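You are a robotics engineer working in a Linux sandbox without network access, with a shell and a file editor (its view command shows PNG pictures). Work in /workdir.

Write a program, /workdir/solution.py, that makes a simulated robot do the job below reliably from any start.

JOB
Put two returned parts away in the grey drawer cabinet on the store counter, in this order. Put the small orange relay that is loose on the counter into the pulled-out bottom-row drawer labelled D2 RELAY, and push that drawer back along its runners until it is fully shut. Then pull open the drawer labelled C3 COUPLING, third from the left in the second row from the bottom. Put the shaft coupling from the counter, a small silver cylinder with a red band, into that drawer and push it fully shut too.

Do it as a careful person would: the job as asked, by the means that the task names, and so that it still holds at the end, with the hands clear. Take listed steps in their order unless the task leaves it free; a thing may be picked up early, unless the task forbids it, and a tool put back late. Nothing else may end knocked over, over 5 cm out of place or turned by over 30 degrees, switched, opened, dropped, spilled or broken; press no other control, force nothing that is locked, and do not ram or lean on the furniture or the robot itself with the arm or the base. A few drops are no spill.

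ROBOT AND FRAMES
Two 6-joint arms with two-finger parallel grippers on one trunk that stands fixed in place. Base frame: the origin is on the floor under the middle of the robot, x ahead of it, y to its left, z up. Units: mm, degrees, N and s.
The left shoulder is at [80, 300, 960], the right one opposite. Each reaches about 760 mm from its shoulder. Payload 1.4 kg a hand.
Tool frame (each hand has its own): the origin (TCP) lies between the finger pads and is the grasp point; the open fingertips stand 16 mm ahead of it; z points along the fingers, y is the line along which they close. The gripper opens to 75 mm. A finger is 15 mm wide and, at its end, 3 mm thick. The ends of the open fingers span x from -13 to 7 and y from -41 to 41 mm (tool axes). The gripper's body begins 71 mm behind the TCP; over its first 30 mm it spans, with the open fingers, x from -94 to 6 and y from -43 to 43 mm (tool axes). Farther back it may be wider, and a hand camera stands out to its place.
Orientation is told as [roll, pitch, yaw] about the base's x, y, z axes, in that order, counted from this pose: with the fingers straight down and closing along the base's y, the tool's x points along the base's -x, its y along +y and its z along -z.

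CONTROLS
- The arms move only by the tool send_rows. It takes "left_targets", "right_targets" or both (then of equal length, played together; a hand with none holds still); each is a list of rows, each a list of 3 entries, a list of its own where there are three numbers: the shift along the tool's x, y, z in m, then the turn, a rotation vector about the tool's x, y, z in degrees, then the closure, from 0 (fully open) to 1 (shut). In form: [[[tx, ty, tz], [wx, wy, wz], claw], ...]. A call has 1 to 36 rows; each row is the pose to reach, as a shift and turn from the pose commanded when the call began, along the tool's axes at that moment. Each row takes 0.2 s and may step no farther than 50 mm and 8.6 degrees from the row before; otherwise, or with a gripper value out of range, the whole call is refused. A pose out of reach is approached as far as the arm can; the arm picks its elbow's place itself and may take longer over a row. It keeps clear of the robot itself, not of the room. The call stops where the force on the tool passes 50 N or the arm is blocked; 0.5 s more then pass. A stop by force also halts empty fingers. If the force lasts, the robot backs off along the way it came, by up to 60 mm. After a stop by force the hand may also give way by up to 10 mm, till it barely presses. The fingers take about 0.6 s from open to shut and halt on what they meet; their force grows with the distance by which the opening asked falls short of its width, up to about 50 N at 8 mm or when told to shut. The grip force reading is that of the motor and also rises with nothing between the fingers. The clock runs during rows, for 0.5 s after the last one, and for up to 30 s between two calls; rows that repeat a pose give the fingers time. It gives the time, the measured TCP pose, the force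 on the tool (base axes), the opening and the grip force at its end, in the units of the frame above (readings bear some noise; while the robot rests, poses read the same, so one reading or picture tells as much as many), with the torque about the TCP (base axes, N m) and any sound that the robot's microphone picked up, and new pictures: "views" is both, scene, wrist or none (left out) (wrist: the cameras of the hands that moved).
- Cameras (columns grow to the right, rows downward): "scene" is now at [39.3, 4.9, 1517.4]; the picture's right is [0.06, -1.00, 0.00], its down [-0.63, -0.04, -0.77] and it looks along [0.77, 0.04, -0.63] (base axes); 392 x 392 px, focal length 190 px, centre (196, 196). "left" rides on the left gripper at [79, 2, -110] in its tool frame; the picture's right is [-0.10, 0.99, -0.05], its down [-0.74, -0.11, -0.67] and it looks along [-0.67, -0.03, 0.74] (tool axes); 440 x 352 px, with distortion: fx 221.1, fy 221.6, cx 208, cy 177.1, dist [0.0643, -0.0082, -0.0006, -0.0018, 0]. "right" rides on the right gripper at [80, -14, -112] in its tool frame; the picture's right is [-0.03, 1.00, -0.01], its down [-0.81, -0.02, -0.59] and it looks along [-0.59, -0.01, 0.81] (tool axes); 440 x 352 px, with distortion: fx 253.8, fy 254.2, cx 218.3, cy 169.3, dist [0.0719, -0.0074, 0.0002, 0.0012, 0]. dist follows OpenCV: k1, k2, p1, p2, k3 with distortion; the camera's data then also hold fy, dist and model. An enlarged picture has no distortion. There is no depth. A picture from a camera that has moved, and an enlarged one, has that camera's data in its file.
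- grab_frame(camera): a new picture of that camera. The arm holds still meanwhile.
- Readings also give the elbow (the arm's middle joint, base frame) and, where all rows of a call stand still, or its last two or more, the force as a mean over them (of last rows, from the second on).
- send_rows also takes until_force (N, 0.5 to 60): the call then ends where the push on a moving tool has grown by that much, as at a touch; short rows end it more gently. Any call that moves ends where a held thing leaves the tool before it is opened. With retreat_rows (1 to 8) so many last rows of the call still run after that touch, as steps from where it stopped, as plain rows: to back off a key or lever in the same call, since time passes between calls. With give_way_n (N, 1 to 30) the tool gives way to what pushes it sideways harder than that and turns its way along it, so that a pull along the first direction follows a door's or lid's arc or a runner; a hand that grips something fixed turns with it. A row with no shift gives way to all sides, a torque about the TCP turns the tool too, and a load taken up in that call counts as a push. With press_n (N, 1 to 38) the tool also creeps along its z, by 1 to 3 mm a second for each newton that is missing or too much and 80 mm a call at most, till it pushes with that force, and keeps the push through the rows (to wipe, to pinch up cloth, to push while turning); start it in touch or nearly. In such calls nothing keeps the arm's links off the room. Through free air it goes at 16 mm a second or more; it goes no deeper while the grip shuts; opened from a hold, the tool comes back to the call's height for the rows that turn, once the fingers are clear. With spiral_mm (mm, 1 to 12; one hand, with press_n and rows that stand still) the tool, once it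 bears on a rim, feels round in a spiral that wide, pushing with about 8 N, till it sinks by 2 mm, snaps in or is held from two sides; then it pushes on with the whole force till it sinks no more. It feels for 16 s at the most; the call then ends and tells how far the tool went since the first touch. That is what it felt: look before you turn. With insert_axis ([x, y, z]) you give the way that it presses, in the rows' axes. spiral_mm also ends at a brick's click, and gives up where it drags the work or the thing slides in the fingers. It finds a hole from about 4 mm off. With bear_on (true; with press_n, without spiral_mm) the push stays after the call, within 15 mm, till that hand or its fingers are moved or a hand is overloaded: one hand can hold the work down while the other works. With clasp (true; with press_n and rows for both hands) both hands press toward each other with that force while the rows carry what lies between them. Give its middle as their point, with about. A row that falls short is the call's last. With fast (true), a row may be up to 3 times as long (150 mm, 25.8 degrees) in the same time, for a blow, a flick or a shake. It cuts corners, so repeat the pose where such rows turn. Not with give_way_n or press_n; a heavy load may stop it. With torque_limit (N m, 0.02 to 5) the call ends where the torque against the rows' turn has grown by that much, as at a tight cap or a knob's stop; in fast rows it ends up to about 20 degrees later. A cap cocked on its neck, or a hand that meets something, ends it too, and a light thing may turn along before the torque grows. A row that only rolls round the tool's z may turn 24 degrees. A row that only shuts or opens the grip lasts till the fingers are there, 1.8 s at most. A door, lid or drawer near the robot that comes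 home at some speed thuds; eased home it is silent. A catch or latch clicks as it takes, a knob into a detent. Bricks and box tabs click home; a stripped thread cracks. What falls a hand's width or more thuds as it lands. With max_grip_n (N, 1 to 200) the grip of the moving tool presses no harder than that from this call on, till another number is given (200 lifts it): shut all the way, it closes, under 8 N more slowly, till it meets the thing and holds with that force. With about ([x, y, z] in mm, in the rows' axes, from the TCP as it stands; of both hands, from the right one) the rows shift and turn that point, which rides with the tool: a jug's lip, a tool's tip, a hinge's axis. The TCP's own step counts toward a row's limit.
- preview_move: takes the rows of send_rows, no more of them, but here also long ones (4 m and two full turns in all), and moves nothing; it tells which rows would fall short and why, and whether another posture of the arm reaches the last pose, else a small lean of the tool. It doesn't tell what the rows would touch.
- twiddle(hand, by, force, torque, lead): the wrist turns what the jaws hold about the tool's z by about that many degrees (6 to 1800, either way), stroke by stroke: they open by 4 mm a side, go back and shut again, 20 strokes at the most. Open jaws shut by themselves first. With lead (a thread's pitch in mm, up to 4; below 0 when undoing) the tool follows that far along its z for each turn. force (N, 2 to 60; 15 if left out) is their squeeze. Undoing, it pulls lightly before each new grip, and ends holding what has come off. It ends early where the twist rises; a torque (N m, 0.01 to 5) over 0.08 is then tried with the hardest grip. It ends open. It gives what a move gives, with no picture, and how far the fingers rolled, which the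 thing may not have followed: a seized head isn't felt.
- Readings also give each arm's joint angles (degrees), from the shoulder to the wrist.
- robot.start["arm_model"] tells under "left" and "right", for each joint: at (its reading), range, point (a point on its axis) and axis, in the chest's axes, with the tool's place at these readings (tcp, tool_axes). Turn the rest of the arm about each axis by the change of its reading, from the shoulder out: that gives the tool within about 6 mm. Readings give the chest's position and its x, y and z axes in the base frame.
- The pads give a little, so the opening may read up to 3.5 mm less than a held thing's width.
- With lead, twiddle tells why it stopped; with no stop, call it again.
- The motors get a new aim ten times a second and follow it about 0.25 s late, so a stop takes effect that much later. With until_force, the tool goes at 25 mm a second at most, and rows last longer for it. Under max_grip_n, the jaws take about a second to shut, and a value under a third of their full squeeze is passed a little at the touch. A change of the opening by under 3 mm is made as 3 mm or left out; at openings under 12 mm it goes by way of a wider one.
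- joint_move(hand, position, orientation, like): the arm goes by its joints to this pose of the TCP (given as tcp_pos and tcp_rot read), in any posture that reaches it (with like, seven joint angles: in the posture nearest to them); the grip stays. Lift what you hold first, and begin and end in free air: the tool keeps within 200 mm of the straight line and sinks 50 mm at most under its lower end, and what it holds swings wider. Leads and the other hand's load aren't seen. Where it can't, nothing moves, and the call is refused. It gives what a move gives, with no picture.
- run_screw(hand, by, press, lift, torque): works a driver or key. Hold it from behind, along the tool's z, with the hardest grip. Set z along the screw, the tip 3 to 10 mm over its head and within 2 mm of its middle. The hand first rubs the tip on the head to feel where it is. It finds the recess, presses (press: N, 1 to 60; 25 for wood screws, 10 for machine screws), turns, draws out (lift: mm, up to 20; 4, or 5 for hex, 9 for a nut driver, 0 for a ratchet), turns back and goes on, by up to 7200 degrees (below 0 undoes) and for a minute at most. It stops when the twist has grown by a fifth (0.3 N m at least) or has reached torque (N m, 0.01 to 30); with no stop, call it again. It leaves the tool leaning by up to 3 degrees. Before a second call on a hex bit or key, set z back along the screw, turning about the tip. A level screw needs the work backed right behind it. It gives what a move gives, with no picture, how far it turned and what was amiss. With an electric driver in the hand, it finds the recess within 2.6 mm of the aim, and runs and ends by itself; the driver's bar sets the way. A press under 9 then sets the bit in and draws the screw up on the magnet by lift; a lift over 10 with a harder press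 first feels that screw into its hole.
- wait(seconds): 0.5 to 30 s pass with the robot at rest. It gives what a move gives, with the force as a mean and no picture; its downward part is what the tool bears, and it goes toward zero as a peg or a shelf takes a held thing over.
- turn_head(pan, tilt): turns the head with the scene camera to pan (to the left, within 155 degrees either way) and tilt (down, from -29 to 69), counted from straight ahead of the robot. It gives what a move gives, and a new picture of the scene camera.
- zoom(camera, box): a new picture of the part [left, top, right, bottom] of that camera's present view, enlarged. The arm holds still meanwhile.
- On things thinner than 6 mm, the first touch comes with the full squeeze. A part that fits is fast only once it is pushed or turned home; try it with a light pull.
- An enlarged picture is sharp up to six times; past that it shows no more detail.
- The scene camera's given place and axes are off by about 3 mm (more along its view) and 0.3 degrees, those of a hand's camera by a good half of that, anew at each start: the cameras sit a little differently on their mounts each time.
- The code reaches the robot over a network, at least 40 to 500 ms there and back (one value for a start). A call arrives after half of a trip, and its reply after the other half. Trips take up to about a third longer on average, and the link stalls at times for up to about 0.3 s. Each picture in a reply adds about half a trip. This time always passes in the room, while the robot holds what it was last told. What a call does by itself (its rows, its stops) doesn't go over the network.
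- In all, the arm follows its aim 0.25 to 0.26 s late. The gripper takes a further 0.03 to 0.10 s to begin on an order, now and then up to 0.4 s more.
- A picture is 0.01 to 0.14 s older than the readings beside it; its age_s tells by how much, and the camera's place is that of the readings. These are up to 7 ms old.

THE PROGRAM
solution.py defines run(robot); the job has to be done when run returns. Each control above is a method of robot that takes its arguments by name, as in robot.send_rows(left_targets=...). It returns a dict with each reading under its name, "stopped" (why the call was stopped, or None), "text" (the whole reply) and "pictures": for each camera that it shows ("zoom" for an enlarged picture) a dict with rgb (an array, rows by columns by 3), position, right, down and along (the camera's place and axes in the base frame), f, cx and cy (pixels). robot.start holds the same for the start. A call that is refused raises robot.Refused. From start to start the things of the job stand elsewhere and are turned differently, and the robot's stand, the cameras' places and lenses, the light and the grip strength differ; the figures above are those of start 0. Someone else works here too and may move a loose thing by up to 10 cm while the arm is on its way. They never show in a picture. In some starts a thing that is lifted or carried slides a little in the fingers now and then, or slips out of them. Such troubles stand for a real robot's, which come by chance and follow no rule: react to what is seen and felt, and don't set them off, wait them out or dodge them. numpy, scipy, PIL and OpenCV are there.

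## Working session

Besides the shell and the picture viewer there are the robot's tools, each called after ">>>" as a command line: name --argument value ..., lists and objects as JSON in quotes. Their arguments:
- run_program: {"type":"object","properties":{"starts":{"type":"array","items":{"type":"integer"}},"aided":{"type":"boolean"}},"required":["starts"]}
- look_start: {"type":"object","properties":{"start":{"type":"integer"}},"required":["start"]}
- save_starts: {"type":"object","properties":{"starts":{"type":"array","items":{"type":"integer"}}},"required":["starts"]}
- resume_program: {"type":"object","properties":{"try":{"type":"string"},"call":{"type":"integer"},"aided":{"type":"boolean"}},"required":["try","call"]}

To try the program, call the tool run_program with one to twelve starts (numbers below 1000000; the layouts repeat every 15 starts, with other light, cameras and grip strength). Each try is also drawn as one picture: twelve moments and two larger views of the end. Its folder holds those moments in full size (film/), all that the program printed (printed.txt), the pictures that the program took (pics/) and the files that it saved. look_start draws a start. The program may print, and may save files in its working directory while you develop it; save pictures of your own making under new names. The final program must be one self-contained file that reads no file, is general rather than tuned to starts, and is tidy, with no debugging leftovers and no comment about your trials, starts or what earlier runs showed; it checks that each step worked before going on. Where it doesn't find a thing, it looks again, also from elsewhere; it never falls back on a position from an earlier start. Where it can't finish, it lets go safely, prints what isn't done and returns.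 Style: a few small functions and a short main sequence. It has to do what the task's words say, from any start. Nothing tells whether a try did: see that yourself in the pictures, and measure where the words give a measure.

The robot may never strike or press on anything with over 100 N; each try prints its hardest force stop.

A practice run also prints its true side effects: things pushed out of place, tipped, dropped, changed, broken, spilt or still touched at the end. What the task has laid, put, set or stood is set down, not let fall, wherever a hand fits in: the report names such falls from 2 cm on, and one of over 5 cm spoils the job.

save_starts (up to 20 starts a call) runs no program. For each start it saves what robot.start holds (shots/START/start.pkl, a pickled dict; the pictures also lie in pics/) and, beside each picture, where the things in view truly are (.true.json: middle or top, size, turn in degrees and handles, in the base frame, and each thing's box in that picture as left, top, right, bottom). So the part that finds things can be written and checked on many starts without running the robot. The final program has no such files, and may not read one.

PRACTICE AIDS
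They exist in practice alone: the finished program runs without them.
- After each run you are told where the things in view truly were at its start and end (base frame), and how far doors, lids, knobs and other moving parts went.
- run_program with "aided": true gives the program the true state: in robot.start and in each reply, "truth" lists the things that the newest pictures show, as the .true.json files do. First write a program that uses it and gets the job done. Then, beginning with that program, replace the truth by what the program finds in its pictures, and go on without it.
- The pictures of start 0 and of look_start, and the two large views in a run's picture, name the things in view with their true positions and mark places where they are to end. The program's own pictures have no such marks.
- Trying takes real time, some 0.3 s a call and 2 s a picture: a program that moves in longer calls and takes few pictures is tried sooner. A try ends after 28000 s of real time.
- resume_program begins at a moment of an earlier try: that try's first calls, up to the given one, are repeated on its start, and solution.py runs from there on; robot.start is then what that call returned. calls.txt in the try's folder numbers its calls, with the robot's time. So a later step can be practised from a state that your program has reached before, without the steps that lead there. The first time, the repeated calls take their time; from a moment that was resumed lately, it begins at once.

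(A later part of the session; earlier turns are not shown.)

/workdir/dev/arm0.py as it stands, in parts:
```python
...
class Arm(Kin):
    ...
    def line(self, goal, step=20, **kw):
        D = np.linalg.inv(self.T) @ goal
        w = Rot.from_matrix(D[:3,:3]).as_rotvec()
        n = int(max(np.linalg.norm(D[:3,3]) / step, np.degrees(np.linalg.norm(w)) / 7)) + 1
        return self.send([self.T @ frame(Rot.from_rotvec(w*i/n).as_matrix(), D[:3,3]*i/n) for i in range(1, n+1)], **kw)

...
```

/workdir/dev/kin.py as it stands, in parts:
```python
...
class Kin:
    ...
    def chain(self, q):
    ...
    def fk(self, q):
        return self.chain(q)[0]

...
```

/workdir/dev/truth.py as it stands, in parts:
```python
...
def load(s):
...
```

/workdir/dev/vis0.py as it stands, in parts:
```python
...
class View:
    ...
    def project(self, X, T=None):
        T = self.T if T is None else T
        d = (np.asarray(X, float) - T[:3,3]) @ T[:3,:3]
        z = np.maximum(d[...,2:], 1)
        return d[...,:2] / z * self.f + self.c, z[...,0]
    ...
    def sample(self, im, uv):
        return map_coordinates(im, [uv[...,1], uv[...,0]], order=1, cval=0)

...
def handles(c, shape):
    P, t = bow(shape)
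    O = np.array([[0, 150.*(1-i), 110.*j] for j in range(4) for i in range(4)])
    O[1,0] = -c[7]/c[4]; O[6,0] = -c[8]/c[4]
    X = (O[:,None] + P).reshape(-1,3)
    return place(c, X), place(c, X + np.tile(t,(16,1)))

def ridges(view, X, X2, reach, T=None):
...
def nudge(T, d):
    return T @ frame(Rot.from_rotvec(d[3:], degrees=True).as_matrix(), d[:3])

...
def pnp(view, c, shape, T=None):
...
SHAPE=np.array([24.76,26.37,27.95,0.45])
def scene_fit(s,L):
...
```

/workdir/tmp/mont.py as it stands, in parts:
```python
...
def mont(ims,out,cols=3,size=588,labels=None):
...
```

```bash
cd /workdir && cat > tmp/f4.py <<'E'
import sys; sys.path.insert(0,'dev'); sys.path.insert(0,'tmp')
from vis0 import *
np.set_printoptions(precision=1,suppress=True,linewidth=200)
out=pickle.load(open('tmp/pnp.pkl','rb'))
def torque(K,q):
    T,p,a=K.chain(q)
    m=[(1.5,(p[1]+p[2])/2,1),(1.0,(p[2]+p[3])/2,2),(.5,(p[3]+p[4])/2,3),(.4,p[5],4),(.7,p[5]+45*T[:3,2],5)]
    return np.array([sum(mm*np.cross(x-p[j],[0,0,-9.81])@a[j] for mm,x,l in m if l>=j) for j in range(6)])/1000
for s in range(12):
    st=pickle.load(open(f'runs/006_start{s}/log.pkl','rb'))['start']
    E=[e for e in out[s] if e['n']>=38 and e['med']<0.16]
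    K=Kin(st,E[0]['hand']); tq=[torque(K,e['q']) for e in E]
    def f(x,mode):
        r=[]
        for e,t in zip(E,tq):
            dq=x[:6]+(mode>0)*(t*np.array([0,x[6],x[6],x[7],x[7],0])+np.tanh(t/.15)*x[8])
            P=K.fk(e['q']+dq)@np.linalg.inv(K.fk(e['q']))@e['T']
            if mode>1: P=nudge(P,x[9:15])
            D=np.linalg.inv(P)@e['true']
            r.append(np.r_[D[:3,3],Rot.from_matrix(D[:3,:3]).as_rotvec(degrees=True)*4])
        return np.r_[np.concatenate(r),x*np.r_[[.3]*9,.6,.6,.6,5,5,5]]
    o=''
    for mode in (0,1,2):
        r=least_squares(f,np.zeros(15),args=(mode,),loss='soft_l1'); R=r.fun[:-15].reshape(-1,6)
        o+=' %.1f/%.2f'%(np.sqrt((R[:,:3]**2).mean()),np.sqrt((R[:,3:]**2).mean())/4)
    print(s,len(E),o,r.x[:6],'%.2f %.2f %.2f'%tuple(r.x[6:9]),r.x[9:])
print(tq[0])
E
time python3 tmp/f4.py
```

```text
0 11  1.5/0.16 1.3/0.18 0.8/0.18 [-0.4 -0.7 -0.3  0.2 -1.  -0.1] 0.02 0.38 0.30 [-0.4  2.1 -1.   0.  -0.  -0. ]
1 9  1.8/0.27 1.7/0.22 1.4/0.21 [-1.2 -0.6 -1.1 -0.1 -3.2  1.7] 0.03 0.26 0.71 [-1.  -1.4  1.5  0.   0.1  0. ]
2 7  1.5/0.15 1.5/0.15 0.8/0.12 [-1.1 -0.5  0.2 -0.8 -2.3  1.7] 0.04 1.18 -0.05 [ 2.2 -1.5 -0.1 -0.1 -0.1  0. ]
3 14  1.9/0.22 1.9/0.21 1.4/0.17 [ 0.8  0.9 -0.8  2.3  2.  -4.3] 0.01 0.52 -0.41 [-2.4  1.   3.5 -0.1 -0.1 -0. ]
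4 12  11.6/0.18 11.3/0.16 11.1/0.15 [ 0.5 -0.5  1.2 -0.2  0.6 -2.2] 0.05 0.04 -0.73 [ 1.6  0.5 -2.1  0.  -0.  -0. ]
5 11  1.7/0.27 1.5/0.26 1.4/0.22 [-1.1 -0.6 -0.3  0.9 -2.7  1.3] 0.05 0.08 -0.09 [ 0.3  1.3 -0.3 -0.2 -0.2 -0. ]
6 9  1.9/0.43 1.8/0.40 1.6/0.36 [-0.5  2.9  1.9  1.8 -2.5 -0.3] 0.05 1.23 -2.00 [-2.2 -0.7  0.5 -0.2 -0.4  0. ]
7 7  1.2/0.20 1.0/0.21 0.7/0.12 [-0.1 -0.   0.4 -0.3 -0.4  1.2] 0.03 0.53 -0.29 [-1.2  1.3  0.1  0.1 -0.2 -0. ]
8 10  2.1/0.20 1.6/0.19 1.0/0.17 [ 1.2 -1.7  2.3 -1.3  1.7 -1.4] 0.12 -0.08 -1.09 [-2.3  0.5 -1.8  0.1 -0.1 -0. ]
9 11  3.6/0.22 2.8/0.33 1.4/0.20 [ 0.9 -1.6  2.5  0.2  1.8  2.5] 0.11 -1.28 -1.20 [ 0.4  2.1 -8.3  0.  -0.1 -0. ]
10 8  1.5/0.22 0.9/0.26 0.8/0.22 [ 0.6 -1.6  0.9 -1.2  0.8 -4.8] 0.07 0.05 -0.12 [-1.  -0.2 -1.1  0.2  0.   0. ]
11 6  3.6/0.41 2.9/0.44 2.3/0.39 [ 1.7 -3.4  1.1 -4.7  3.6 -0.1] 0.11 -0.16 0.63 [-1.1 -3.4 -3.4 -0.1 -0.1  0. ]
[ 0.   6.8  6.4  1.3 -0.   0. ]
real	0m20.700s
user	0m20.219s
sys	0m0.186s
```

```bash
cd /workdir && cat > tmp/f5.py <<'E'
import sys; sys.path.insert(0,'dev'); sys.path.insert(0,'tmp')
from vis0 import *; from mont import mont
np.set_printoptions(precision=1,suppress=True,linewidth=200)
L6=pickle.load(open('runs/006_start9/log.pkl','rb'))['log']
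c,V=scene_fit(9,L6)
L=pickle.load(open('runs/005_start9/log.pkl','rb'))
g=np.stack(np.meshgrid(np.arange(-150,110,2.),np.arange(-100,101,2.),np.arange(-200,30,2.),indexing='ij'),-1)
bad=np.zeros(g.shape[:3],int)
keep=[]
for e in L[:6]:
    v=View(e['hand']); T,n,m,med=pnp(v,c,SHAPE)
    z=View(e['zoom']); X,X2=handles(c,SHAPE)
    for reach in (14,6):
        ok,mm,nn,k,w=ridges(z,X,X2,reach)
        r=least_squares(lambda d:((z.project(X[ok],nudge(z.T,np.r_[0,0,0,d]))[0]-mm[ok])*nn[ok]).sum(1)/k[ok],np.zeros(3),loss='cauchy')
        z.T=nudge(z.T,np.r_[0,0,0,r.x])
    true=T@np.linalg.inv(v.T)@e['T']
    print(e['tag'],n,m,med,true[:3,3]-e['T'][:3,3],(np.linalg.inv(e['T'])@v.T)[:3,3])
    keep.append((v,T,z,true))
    if n<15: continue
    W=g@true[:3,:3].T+true[:3,3]
    bad+=z.sample(cv2.erode(z.grey,np.ones((3,3))),z.project(W)[0])>115
    if e['tag'] in('front0','front-90'):
        uv,zz=v.project(W,T); bad+=(v.sample(cv2.erode(v.grey,np.ones((3,3))),uv)>115)&(zz>5)
pickle.dump((c,keep),open('tmp/keep.pkl','wb'))
occ=bad==0
import matplotlib; matplotlib.use('Agg'); import matplotlib.pyplot as plt
E
cat >> tmp/f5.py <<'E'
E
sed -i '/import matplotlib/d' tmp/f5.py; cat >> tmp/f5.py <<'E'
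def pan(a,x0,y0):
    im=cv2.cvtColor(cv2.resize((255-a*150).astype(np.uint8),None,fx=4,fy=4,interpolation=0),cv2.COLOR_GRAY2BGR)
    for t in range(-200,200,20):
        cv2.line(im,((t-x0)*2+2,0),((t-x0)*2+2,999),(0,0,255) if t==0 else (255,200,150)); cv2.line(im,(0,(t-y0)*2+2),(999,(t-y0)*2+2),(0,0,255) if t==0 else (255,200,150))
    return cv2.copyMakeBorder(im,0,470-im.shape[0],0,530-im.shape[1],0)
ims=[pan(occ[:,(y+100)//2].T,-150,-200) for y in (-42,0,42)]+[pan(occ[:,:,(z+200)//2].T,-150,-100) for z in (6,-10,-30,-50,-60,-70,-80,-90,-120)]
mont(ims,'tmp/a.png',4,450,['y-42','y0','y42']+['z%d'%z for z in (6,-10,-30,-50,-60,-70,-80,-90,-120)])
E
python3 tmp/f5.py
```

```text
side 35 45 0.26825535116896987 [-15.1   3.3   3. ] [  82.1  -11.8 -106.2]
side2 18 26 0.6519946827027785 [-5.2  5.3 -7.2] [  82.3  -12.  -106.7]
front0 86 86 0.08431707238165168 [-17.5   0.5  13.7] [  82.5  -12.  -106.7]
front90 89 93 0.13092133261689126 [-21.   -5.8   9.4] [  82.5  -11.3 -107.1]
front-90 72 75 0.0702738647576439 [-19.6  -2.   18.8] [  82.   -11.7 -106.8]
pre 77 89 0.14885402047985533 [-21.1  -5.9  10.9] [  82.4  -11.5 -106.6]
```

View /workdir/tmp/a.png

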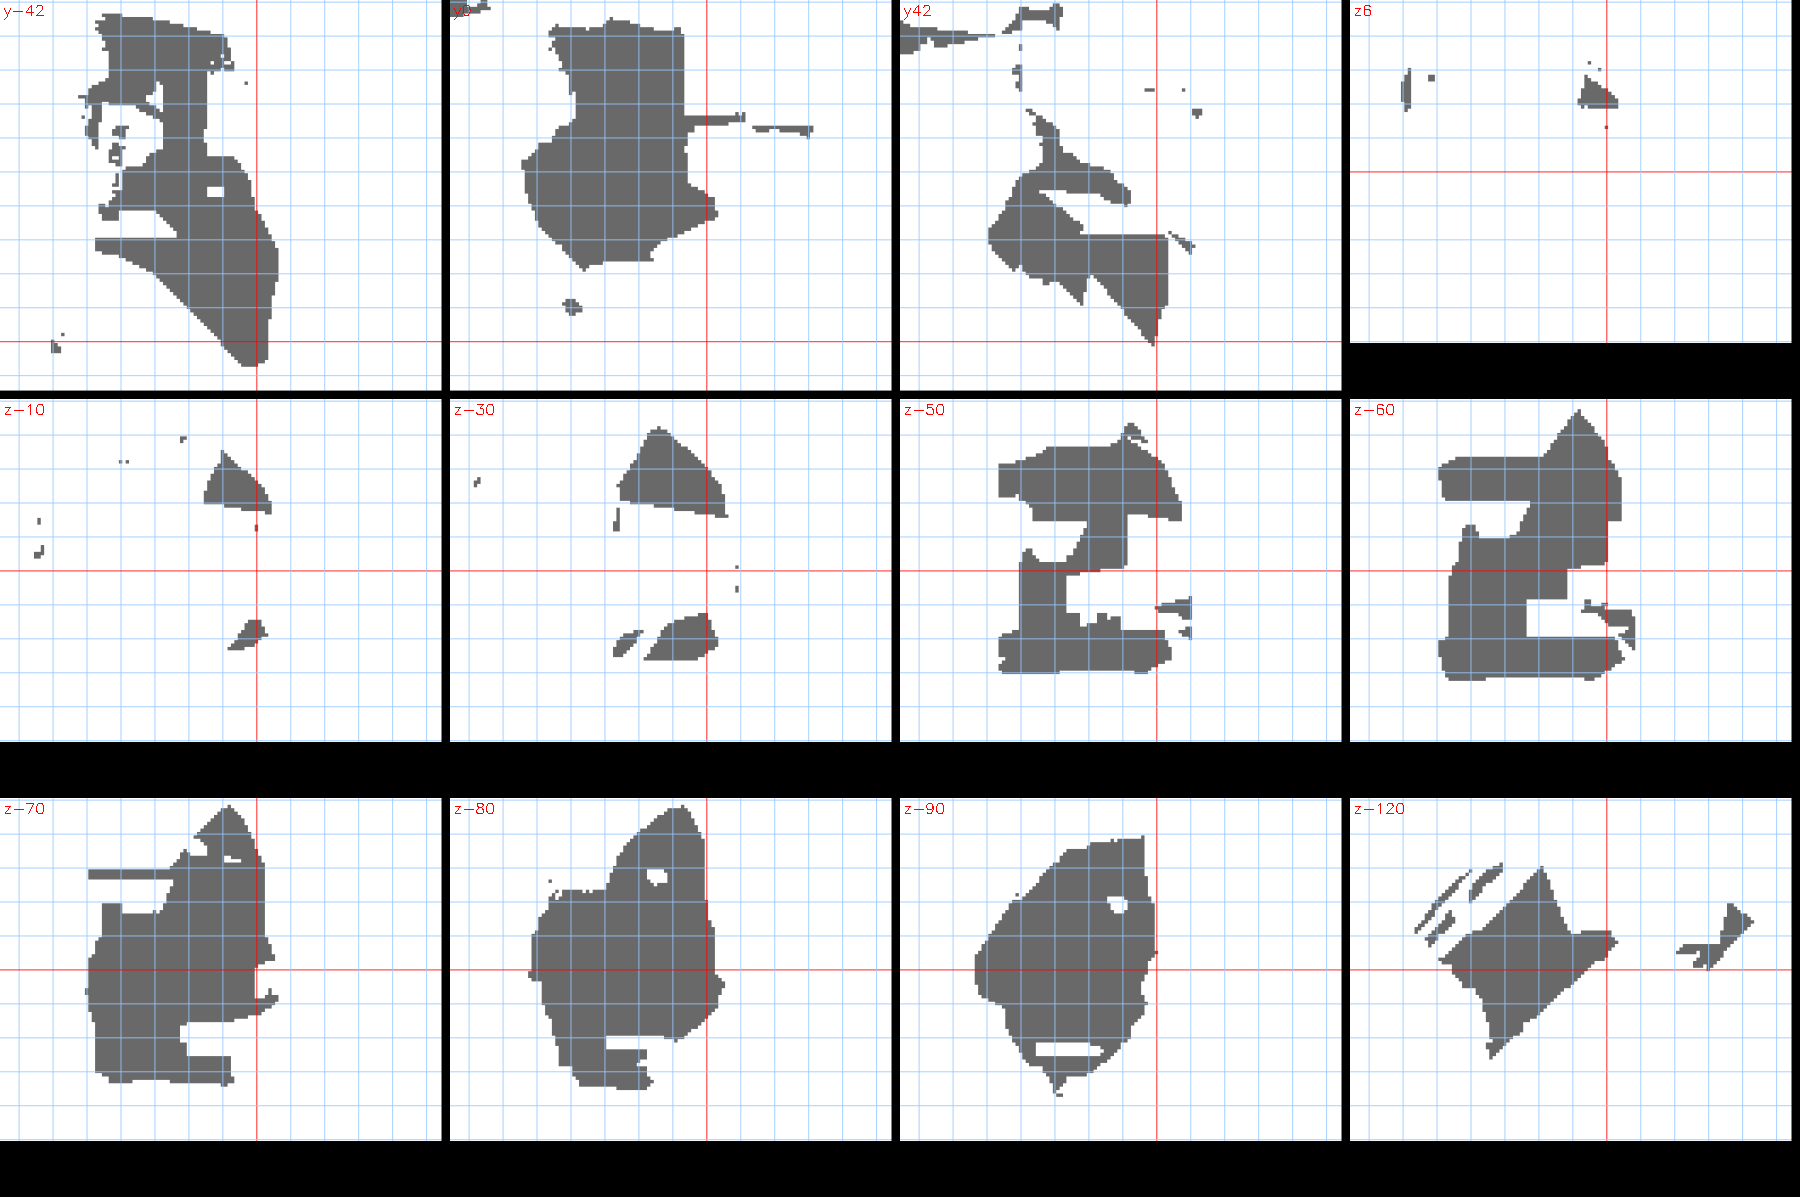

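```bash
cd /workdir && ls . dev tmp runs && cat dev/kin.py dev/arm0.py dev/truth.py
```

```text
.:
dev
pics
runs
shots
solution.py
start0
tmp

dev:
arm0.py
ex1.py
ex2.py
kin.py
truth.py
vis0.py

runs:
002_start1
004_start0
005_start9
006_start0
006_start1
006_start10
006_start11
006_start2
006_start3
006_start4
006_start5
006_start6
006_start7
006_start8
006_start9

tmp:
a.png
b.png
f1.py
f2.py
f3.py
f4.py
f5.py
keep.pkl
lst.py
m0.png
m1.png
m2.png
mont.py
pnp.pkl
reach.py
v.py
import numpy as np
from scipy.spatial.transform import Rotation as Rot

JOINTS = [0, 1, 3, 4, 5, 6]
DOWN = np.diag([-1.0, 1.0, -1.0])


def frame(R, p):
    T = np.eye(4)
    T[:3, :3], T[:3, 3] = R, p
    return T


def rot(axis, deg):
    x, y, z = axis
    K = np.array([[0, -z, y], [z, 0, -x], [-y, x, 0]])
    a = np.radians(deg)
    return np.eye(3) + np.sin(a) * K + (1 - np.cos(a)) * K @ K


def tool_axes(heading, lean, roll=0.0, spin=0.0):
    """Fingers leaning forward from straight down, toward the heading, rolled about themselves."""
    return rot((0, 0, 1), heading) @ rot((0, 1, 0), -lean) @ rot((0, 0, 1), roll) @ DOWN


class Kin:
    def __init__(self, start, hand):
        m = start['arm_model'][hand]
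        chest = np.array(start['chest position'])
        self.q0 = np.array(m['at'])[JOINTS]
        self.lo, self.hi = np.array(m['range'])[JOINTS].T
        self.points = np.array(m['point'])[JOINTS] + chest
        self.axes = np.array(m['axis'])[JOINTS]
        self.axes /= np.linalg.norm(self.axes, axis=1)[:, None]
        self.T0 = frame(Rot.from_matrix(np.array(m['tool_axes']).T).as_matrix(), m['tcp'] + chest)

    def chain(self, q):
        T, pts, axs = np.eye(4), [], []
        for p, a, d in zip(self.points, self.axes, q - self.q0):
            pts.append(T[:3, :3] @ p + T[:3, 3])
            axs.append(T[:3, :3] @ a)
            R = rot(a, d)
            T = T @ frame(R, p - R @ p)
        return T @ self.T0, np.array(pts), np.array(axs)

    def fk(self, q):
        return self.chain(q)[0]

    def ik(self, goal, q=None, margin=2.0):
        if q is None:
            d = goal[:3, 3] - self.points[0]
            q = np.array([np.degrees(np.arctan2(d[1], d[0])) * self.axes[0][2], 20, 90, 30, 90, 0.0])
        q = np.array(q, float)
        for _ in range(40):
            T, pts, axs = self.chain(q)
            e = np.r_[goal[:3, 3] - T[:3, 3], 200 * Rot.from_matrix(goal[:3, :3] @ T[:3, :3].T).as_rotvec()]
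            if np.linalg.norm(e) < 0.2:
                return q
            J = np.vstack([np.cross(axs, T[:3, 3] - pts).T, 200 * axs.T])
            dq = np.degrees(np.linalg.solve(J.T @ J + 20 * np.eye(6), J.T @ e))
            q = np.clip(q + dq * min(1, 25 / np.abs(dq).max()), self.lo + margin, self.hi - margin)
        return None


def read_pose(r, hand):
    R = Rot.from_euler('xyz', r[hand + '_tcp_rot'], degrees=True).as_matrix() @ DOWN
    return frame(R, r[hand + '_tcp_pos'])

import pickle
LOG=[]
class Arm(Kin):
    def __init__(self, robot, hand):
        super().__init__(robot.start, hand)
        self.robot, self.hand, self.claw = robot, hand, 0.0
        self.take(robot.start)

    def take(self, r):
        self.r = r
        self.T = read_pose(r, self.hand)
        self.q = np.array(r[self.hand + '_joint angles'])[JOINTS]
        self.force = np.array(r[self.hand + '_wrist_force'])
        self.width = r[self.hand + '_grip_width']
        return r

    def send(self, poses, **kw):
        rows = []
        for P in poses:
            D = np.linalg.inv(self.T) @ P
            rows.append([(D[:3, 3] / 1000).tolist(), Rot.from_matrix(D[:3, :3]).as_rotvec(degrees=True).tolist(), self.claw])
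        r = self.take(self.robot.send_rows(**{self.hand + '_targets': rows}, **kw))
        D = np.linalg.inv(poses[-1]) @ self.T
        F = self.fk(self.q)
        print(self.hand, len(rows), 't', r['t'], 'err', np.round(self.T[:3,3]-poses[-1][:3,3],1), np.round(Rot.from_matrix(D[:3,:3]).as_rotvec(degrees=True),1), 'fk', np.round(F[:3,3]-self.T[:3,3],1), 'F', self.force, 'q', self.q, r['stopped'], [ (k,v) for k,v in r.items() if 'reach' in k or 'sound' in k])
        return r

    def swing(self, goal, **kw):
        q1 = self.ik(goal)
        assert q1 is not None
        off = self.T @ np.linalg.inv(self.fk(self.q))
        for n in range(2, 37):
            P = [self.fk(self.q + (q1 - self.q) * i / n) for i in range(n + 1)]
            P[0] = self.T
            if all(np.linalg.norm(a[:3,3]-b[:3,3]) < 35 and Rot.from_matrix(a[:3,:3].T@b[:3,:3]).magnitude() < np.radians(7) for a, b in zip(P, P[1:])):
                break
        return self.send(P[1:], **kw)

    def line(self, goal, step=20, **kw):
        D = np.linalg.inv(self.T) @ goal
        w = Rot.from_matrix(D[:3,:3]).as_rotvec()
        n = int(max(np.linalg.norm(D[:3,3]) / step, np.degrees(np.linalg.norm(w)) / 7)) + 1
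        return self.send([self.T @ frame(Rot.from_rotvec(w*i/n).as_matrix(), D[:3,3]*i/n) for i in range(1, n+1)], **kw)

def project(p, X):
    d = np.asarray(X) - p['position']
    return np.stack([p['cx'] + p['f'] * (d @ p['right']) / (d @ p['along']), p['cy'] + p['f'] * (d @ p['down']) / (d @ p['along'])], -1)

def zoom_at(robot, scene, X, half):
    u, v = project(scene, X)
    u = np.clip(u, half, 392-half); v = np.clip(v, half, 392-half)
    return robot.zoom(camera='scene', box=[int(u-half), int(v-half), int(u-half)+2*half, int(v-half)+2*half])['pictures']['zoom']

def things(r):
    return {t['name']: t for t in r['truth']}
import json,pickle,numpy as np
def load(s):
    T={}
    for c in ['scene','left','right']:
        for t in json.load(open(f'/workdir/shots/{s%15}/pics/000_{c}.true.json'))['things']: T[t['name']]=t
    d=pickle.load(open(f'/workdir/shots/{s%15}/start.pkl','rb'))
    D=T['electrics cabinet drawer d-two'];C=T['electrics cabinet drawer c-three']
    v=np.array(D['centre'])-D['handles'][0]+np.array(C['centre'])-C['handles'][0]
    yaw=np.degrees(np.arctan2(v[1],v[0]))*.4+.6*np.degrees(np.arctan2(-D['axis'][1],-D['axis'][0]))
    return d,dict(T=T,D=D,C=C,yaw=yaw,relay=T['timer relay'],coup=T['shaft coupling'],z0=T['timer relay']['foot_top_z'][0],travel=D['shut_open'][1])
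```

```bash
cd /workdir && cat dev/vis0.py dev/ex2.py tmp/mont.py
```

```text
import cv2, numpy as np, pickle
from scipy.ndimage import map_coordinates
from scipy.optimize import least_squares
from kin import *

class View:
    def __init__(self, p):
        self.rgb = np.ascontiguousarray(p['rgb'])
        self.f = np.array([p['f'], p.get('fy', p['f'])]); self.c = np.array([p['cx'], p['cy']]) - 0.5
        if p.get('dist') is not None:
            K = np.array([[self.f[0],0,self.c[0]],[0,self.f[1],self.c[1]],[0,0,1]])
            self.rgb = cv2.undistort(self.rgb, K, np.array(p['dist'], float))
        self.T = frame(Rot.from_matrix(np.array([p['right'], p['down'], p['along']]).T).as_matrix(), p['position'])
        self.grey = cv2.GaussianBlur(self.rgb.astype(np.float32).mean(2), (0,0), 0.6)
    def project(self, X, T=None):
        T = self.T if T is None else T
        d = (np.asarray(X, float) - T[:3,3]) @ T[:3,:3]
        z = np.maximum(d[...,2:], 1)
        return d[...,:2] / z * self.f + self.c, z[...,0]
    def ray(self, uv):
        uv = (np.asarray(uv, float) - self.c) / self.f
        return np.concatenate([uv, np.ones_like(uv[...,:1])], -1) @ self.T[:3,:3].T
    def sample(self, im, uv):
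        return map_coordinates(im, [uv[...,1], uv[...,0]], order=1, cval=0)

def bow(shape):
    # shape: v of the leg at u=9, 14, 19; u of the bar at v=16
    a, b, c, d = shape
    P = np.array([[19,-c,0],[14,-b,0],[9,-a,0],[d,-16,0],[0,-8,0],[0,0,0],[0,8,0],[d,16,0],[9,a,0],[14,b,0],[19,c,0.]])
    t = np.array([[1,-.3,0]]*3+[[0,1,0]]*5+[[1,.3,0]]*3)
    return P, t

def place(c, P):
    return (P * c[4:7]) @ rot((0,0,1), c[3]).T + c[:3]

def handles(c, shape):
    P, t = bow(shape)
    O = np.array([[0, 150.*(1-i), 110.*j] for j in range(4) for i in range(4)])
    O[1,0] = -c[7]/c[4]; O[6,0] = -c[8]/c[4]
    X = (O[:,None] + P).reshape(-1,3)
    return place(c, X), place(c, X + np.tile(t,(16,1)))

def ridges(view, X, X2, reach, T=None):
    uv, z = view.project(X, T)
    t = view.project(X2, T)[0] - uv
    L = np.linalg.norm(t, axis=1)
    n = t[:, ::-1] * [1,-1] / L[:,None]
    k = view.f[0] / z
    r = np.maximum(3.6 * k * np.sqrt(1+(((uv-view.c)/view.f*n).sum(1))**2), 0.9)
    m = int(reach / 3.6 * 4)
    s = np.arange(-m-8, m+9) / 4
    prof = view.sample(view.grey, uv[:,None] + (s*r[:,None])[...,None]*n[:,None]) + 8
    def avg(a, b): return np.mean([prof[:, 8+i:8+i+2*m+1] for i in range(a, b+1)], 0)
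    lo, mid, hi = avg(-8,-5), np.max([avg(-3,-2), avg(-1,1), avg(2,3)], 0), avg(5,8)
    score = np.log(np.minimum(lo, hi) / mid)
    i = score.argmax(1); rows = np.arange(len(i))
    win = prof[rows[:,None], i[:,None] + 8 + np.arange(-7, 8)]
    def edge(w):  # from the middle outward
        dark, light = w[:, 1:5].min(1), w[:, 5:].max(1)
        return 2.5 + np.clip((light[:,None] - w[:, 3:7]) / np.maximum(light - dark, 1)[:,None] * 2 - .5, 0, 1).sum(1)
    e1, e0 = edge(win[:, 7:]), edge(win[:, 7::-1])
    off = (i - m + (e1 - e0) / 2) / 4 * r
    ok = (score[rows, i] > 0.25) & (L > 0.3*k) & (i>0) & (i<2*m)
    return ok, uv + off[:,None]*n, n, k, (e1+e0)/4*3.6

def nudge(T, d):
    return T @ frame(Rot.from_rotvec(d[3:], degrees=True).as_matrix(), d[:3])

def coarse(view, c, shape):
    X, X2 = handles(c, shape)
    uv, z = view.project(X)
    t = view.project(X2)[0] - uv
    n = t[:, ::-1]*[1,-1]/np.linalg.norm(t,axis=1)[:,None] * (6.5*view.f[0]/z)[:,None]
    best = (-1, None)
    for rz in (-4,0,4):
      for rx in np.arange(-10,10.1,.5):
        for ry in np.arange(-10,10.1,.5):
            T = nudge(view.T, np.array([0,0,0,rx,ry,rz]))
            p = view.project(X, T)[0]
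            g = view.sample(view.grey, np.array([p-n,p,p+n]))+8
            s = np.clip(np.log(np.minimum(g[0],g[2])/g[1]),0,.7).sum()
            if s > best[0]: best = (s, T)
    return best[1]

def pnp(view, c, shape, T=None):
    T = coarse(view, c, shape) if T is None else T
    X, X2 = handles(c, shape)
    for reach in (16, 12, 8, 5):
        ok, m, n, k, w = ridges(view, X, X2, reach, T)
        f = lambda d: np.r_[((view.project(X[ok], nudge(T,d))[0]-m[ok])*n[ok]).sum(1)/k[ok], d*0.01]
        s = least_squares(f, np.zeros(6), loss='cauchy', f_scale=reach/8)
        T = nudge(T, s.x)
    res = s.fun[:-6]
    return T, (abs(res)<1.5).sum(), ok.sum(), np.median(abs(res))

def true_cab(s):
    from truth import load
    d, t = load(s)
    yaw=t['yaw']; a=rot((0,0,1),yaw)[:,0]; b=rot((0,0,1),yaw)[:,1]
    hD=np.array(t['D']['handles'][0]);hC=np.array(t['C']['handles'][0])
    return np.r_[hD + a*t['D']['now'], yaw, t['travel']/150, (hD-hC)@b/150, (hC[2]-hD[2])/110, t['D']['now'], 0]

SHAPE=np.array([24.76,26.37,27.95,0.45])
def scene_fit(s,L):
    V=[View(e['pic']) for e in L if e['tag'] in('quad','d2')]
    c0=true_cab(s); c=c0.copy(); dr=np.zeros(2)
    for reach in (16,10,6,4):
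        M=[ridges(v,*handles(c,SHAPE),reach,nudge(v.T,np.r_[0,0,0,dr[0],0,dr[1]])) for v in V]
        def f(x):
            cc=np.r_[x[:4],c0[4],x[4:7],0]; X,_=handles(cc,SHAPE)
            return np.concatenate([((v.project(X[ok],nudge(v.T,np.r_[0,0,0,x[7],0,x[8]]))[0]-m[ok])*n[ok]).sum(1)/k[ok] for v,(ok,m,n,k,w) in zip(V,M)]+[[x[2]-c0[2]]])
        r=least_squares(f,np.r_[c[:4],c[5:8],dr],loss='cauchy',f_scale=reach/8,x_scale='jac')
        x=r.x; c=np.r_[x[:4],c0[4],x[4:7],0]; dr=x[7:]
    for v in V: v.T=nudge(v.T,np.r_[0,0,0,dr[0],0,dr[1]])
    return c,V
def draw(view,pts=(),lines=(),T=None,z=2):
    im=cv2.resize(np.ascontiguousarray(view.rgb[:,:,::-1]),None,fx=z,fy=z,interpolation=cv2.INTER_CUBIC)
    f=lambda X:np.clip(((view.project(X,T)[0]+.5)*z-.5)*16,-1e6,1e6).round().astype(np.int32)
    if len(pts):
        for p in f(pts): cv2.circle(im,tuple(map(int,p)),24,(0,255,0),-1,cv2.LINE_AA,4)
    for l in lines: cv2.polylines(im,[f(l)],False,(0,0,255),1,cv2.LINE_AA,4)
    return im

def run(robot):
    T = things(robot.start)
    D = T['electrics cabinet drawer d-two']; C = T['electrics cabinet drawer c-three']
    a = -np.array(D['axis']); a /= np.linalg.norm(a); yaw = np.degrees(np.arctan2(a[1], a[0])); up = np.array([0,0,1.]); b = np.cross(up, a)
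    hD = np.array(D['handles'][0]); hC = np.array(C['handles'][0])
    arms = {h: Arm(robot, h) for h in ('left', 'right')}
    mid = (hD + hC) / 2
    for h, A in arms.items():
        p = A.T[:3,3].copy(); p[2] = max(p[2], 1000); p[0] -= 10
        A.line(frame(tool_axes(0, 15), p), step=40)
        A.swing(A.fk(np.array([A.q[0], -50, 135, 20, 90, 0.])))
        side = np.sign(np.cross(mid[:2], A.points[0][:2]))
        hd = np.degrees(np.arctan2(mid[1], mid[0]))
        near = abs(np.cross(mid[:2]/np.linalg.norm(mid[:2]), A.points[0][:2])) < 230 and mid[:2] @ A.points[0][:2] > 0
        if near:
            A.swing(A.fk(np.array([np.clip((hd + side*70)*A.axes[0][2], -20, 140), -50, 135, 20, 90, 0.])))
    r = robot.turn_head(pan=hd, tilt=38)
    scene = r['pictures']['scene']
    LOG.append(dict(tag='scene', pic=scene, truth=r['truth']))
    ctr = hC + 75*b + 55*up
    LOG.append(dict(tag='cab', pic=zoom_at(robot, scene, ctr, int(scene['f']*0.62))))
    for dv in (-150, 150):
        for dw in (-110, 110):
            LOG.append(dict(tag='quad', pic=zoom_at(robot, scene, ctr+dv*b+dw*up, int(scene['f']*0.27))))
    LOG.append(dict(tag='d2', pic=zoom_at(robot, scene, hD+90*a, 33)))
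    LOG.append(dict(tag='relay', pic=zoom_at(robot, scene, T['timer relay']['centre'], 33)))
    LOG.append(dict(tag='coup', pic=zoom_at(robot, scene, T['shaft coupling']['centre'], 33)))
    A = min(arms.values(), key=lambda A: np.linalg.norm(A.points[0]-hC))
    def go(p, lean, roll=0, dh=0):
        v = p - A.points[0]
        G = frame(tool_axes(np.degrees(np.arctan2(v[1], v[0]))+dh, lean, roll), p)
        if A.ik(G) is None: print('skip'); return
        A.swing(G, views='wrist')
        LOG.append(dict(tag='hand', hand=A.hand, T=A.T, q=A.q, pic=A.r['pictures'][A.hand], F=A.force, w=A.width))
    base = hD - 60*a; base[2] = hC[2]
    z0 = T['timer relay']['foot_top_z'][0]
    for n in ('timer relay', 'shaft coupling'):
        p = np.array(T[n]['centre']); p[2] = z0+150
        go(p - 30*a, 45); go(p - 30*a, 30, 0, 20)
    go(base+40*up, 50); go(base+130*a+40*up, 65); go(base+130*a+20*up, 75); go(base+40*up, 85)
    go(base - 150*b+40*up, 85, 90); go(hC - 70*a+30*up, 85, 90); go(hC - 70*a+60*up, 85, 90); go(hC - 70*a+30*up, 85, 90);go(hC - 150*a+100*up, 85, 0, -20)
    go(hC - 100*a+100*up, 70, 0); go(hC - 170*a+50*up, 85, -90); go(hC - 90*a+50*up, 90, -90)
    pickle.dump(dict(log=LOG, start=robot.start), open('log.pkl','wb'))
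import sys,cv2,numpy as np,os
def mont(ims,out,cols=3,size=588,labels=None):
    t=[]
    for i,im in enumerate(ims):
        s=size/max(im.shape[:2])
        im=cv2.resize(im,None,fx=s,fy=s,interpolation=cv2.INTER_CUBIC if s>1 else cv2.INTER_AREA)
        if im.ndim==2: im=cv2.cvtColor(im,cv2.COLOR_GRAY2BGR)
        if labels: cv2.putText(im,labels[i],(3,15),0,0.5,(0,0,255),1)
        t.append(im)
    h=max(i.shape[0] for i in t); w=max(i.shape[1] for i in t)
    t=[cv2.copyMakeBorder(i,0,h-i.shape[0],0,w-i.shape[1],0) for i in t]
    while len(t)%cols: t.append(t[0]*0)
    cv2.imwrite(out,np.vstack([np.hstack(t[i:i+cols]) for i in range(0,len(t),cols)]))
if __name__=='__main__':
    fs=sys.argv[4:]
    mont([cv2.imread(f) for f in fs],sys.argv[1],int(sys.argv[2]),int(sys.argv[3]),[f.replace('runs/','').replace('/pics','').replace('.png','') for f in fs])
```

```bash
cd /workdir && python3 - <<'E'
import pickle,sys,cv2,numpy as np
sys.path.insert(0,'tmp')
from mont import mont
ims=[];lab=[]
for s in range(12):
    L=pickle.load(open(f'runs/006_start{s}/log.pkl','rb'))['log']
    ims.append(L[1]['pic']['rgb'][:,:,::-1].copy());lab.append(str(s))
mont(ims,'tmp/a.png',4,392,lab)
L=pickle.load(open(f'runs/006_start0/log.pkl','rb'))['log']
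mont([e['pic']['rgb'][:,:,::-1].copy() for e in L[:1]+L[6:21]],'tmp/b.png',4,400,[e['tag'] for e in L[:1]+L[6:21]])
E
cat shots/0/pics/000_scene.true.json | head -c 3000; cat tmp/lst.py
```

```text
{"time_s": 0.0, "things": [{"name": "timer relay", "centre": [427.0, -32.0, 918.0], "size": [30.0, 23.0, 40.0], "yaw": -46.0, "tilt": 0, "foot_top_z": [898.0, 938.0], "box": [208, 251, 218, 266]}, {"name": "electrics cabinet drawer d-two", "centre": [656.0, -9.0, 943.0], "handles": [[551.0, -12.0, 956.0]], "moves": "slides", "axis": [-1.0, -0.03, 0.0], "now": 156.1, "shut_open": [0.0, 156.0], "box": [189, 184, 228, 227]}, {"name": "electrics cabinet drawer c-three", "centre": [816.0, -170.0, 1057.0], "handles": [[712.0, -173.0, 1070.0]], "moves": "slides", "axis": [-1.0, -0.03, 0.0], "now": 0.0, "shut_open": [0.0, 156.0], "box": [228, 161, 267, 183]}, {"name": "shaft coupling", "centre": [515.0, -160.0, 917.0], "size": [31.0, 31.0, 38.0], "yaw": 7.0, "tilt": 0, "foot_top_z": [898.0, 936.0], "box": [241, 234, 251, 246]}, {"name": "issue card", "centre": [421.0, 296.0, 898.0], "size": [159.0, 106.0, 1.0], "yaw": -85.0, "tilt": 0, "foot_top_z": [898.0, 898.0], "box": [96, 246, 147, 273]}, {"name": "pre-inked stamp", "centre": [463.0, 509.0, 935.0], "size": [57.0, 30.0, 74.0], "yaw": -89.0, "tilt": 0, "foot_top_z": [898.0, 972.0], "box": [61, 232, 71, 248]}]}import json,pickle,sys
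import numpy as np
for s in map(int,sys.argv[1:]):
    T={}
    for c in ['scene','left','right']:
        for t in json.load(open(f'shots/{s}/pics/000_{c}.true.json'))['things']: T[t['name']]=t
    d=pickle.load(open(f'shots/{s}/start.pkl','rb'))
    print('---',s,d['left_tcp_pos'],d['right_tcp_pos'],d['head pan, tilt'],d['pictures']['scene']['position'],d['pictures']['scene']['f'])
    for n in ['timer relay','shaft coupling']:
        t=T.get(n); print('  ',n,t and (t['centre'],t['size'],t['yaw'],t['tilt'],t['foot_top_z']))
    for n in ['d-two','c-three']:
        t=T.get('electrics cabinet drawer '+n); print('  ',n,t and (t['centre'],t['handles'],t['axis'],t['now'],t['shut_open']))
    print('  ',[(n,T[n].get('centre')) for n in T if 'now' not in T[n] and n not in ['timer relay','shaft coupling']], [(n,T[n]['now']) for n in T if abs(T[n].get('now',0))>0.5 and 'd-two' not in n])
```

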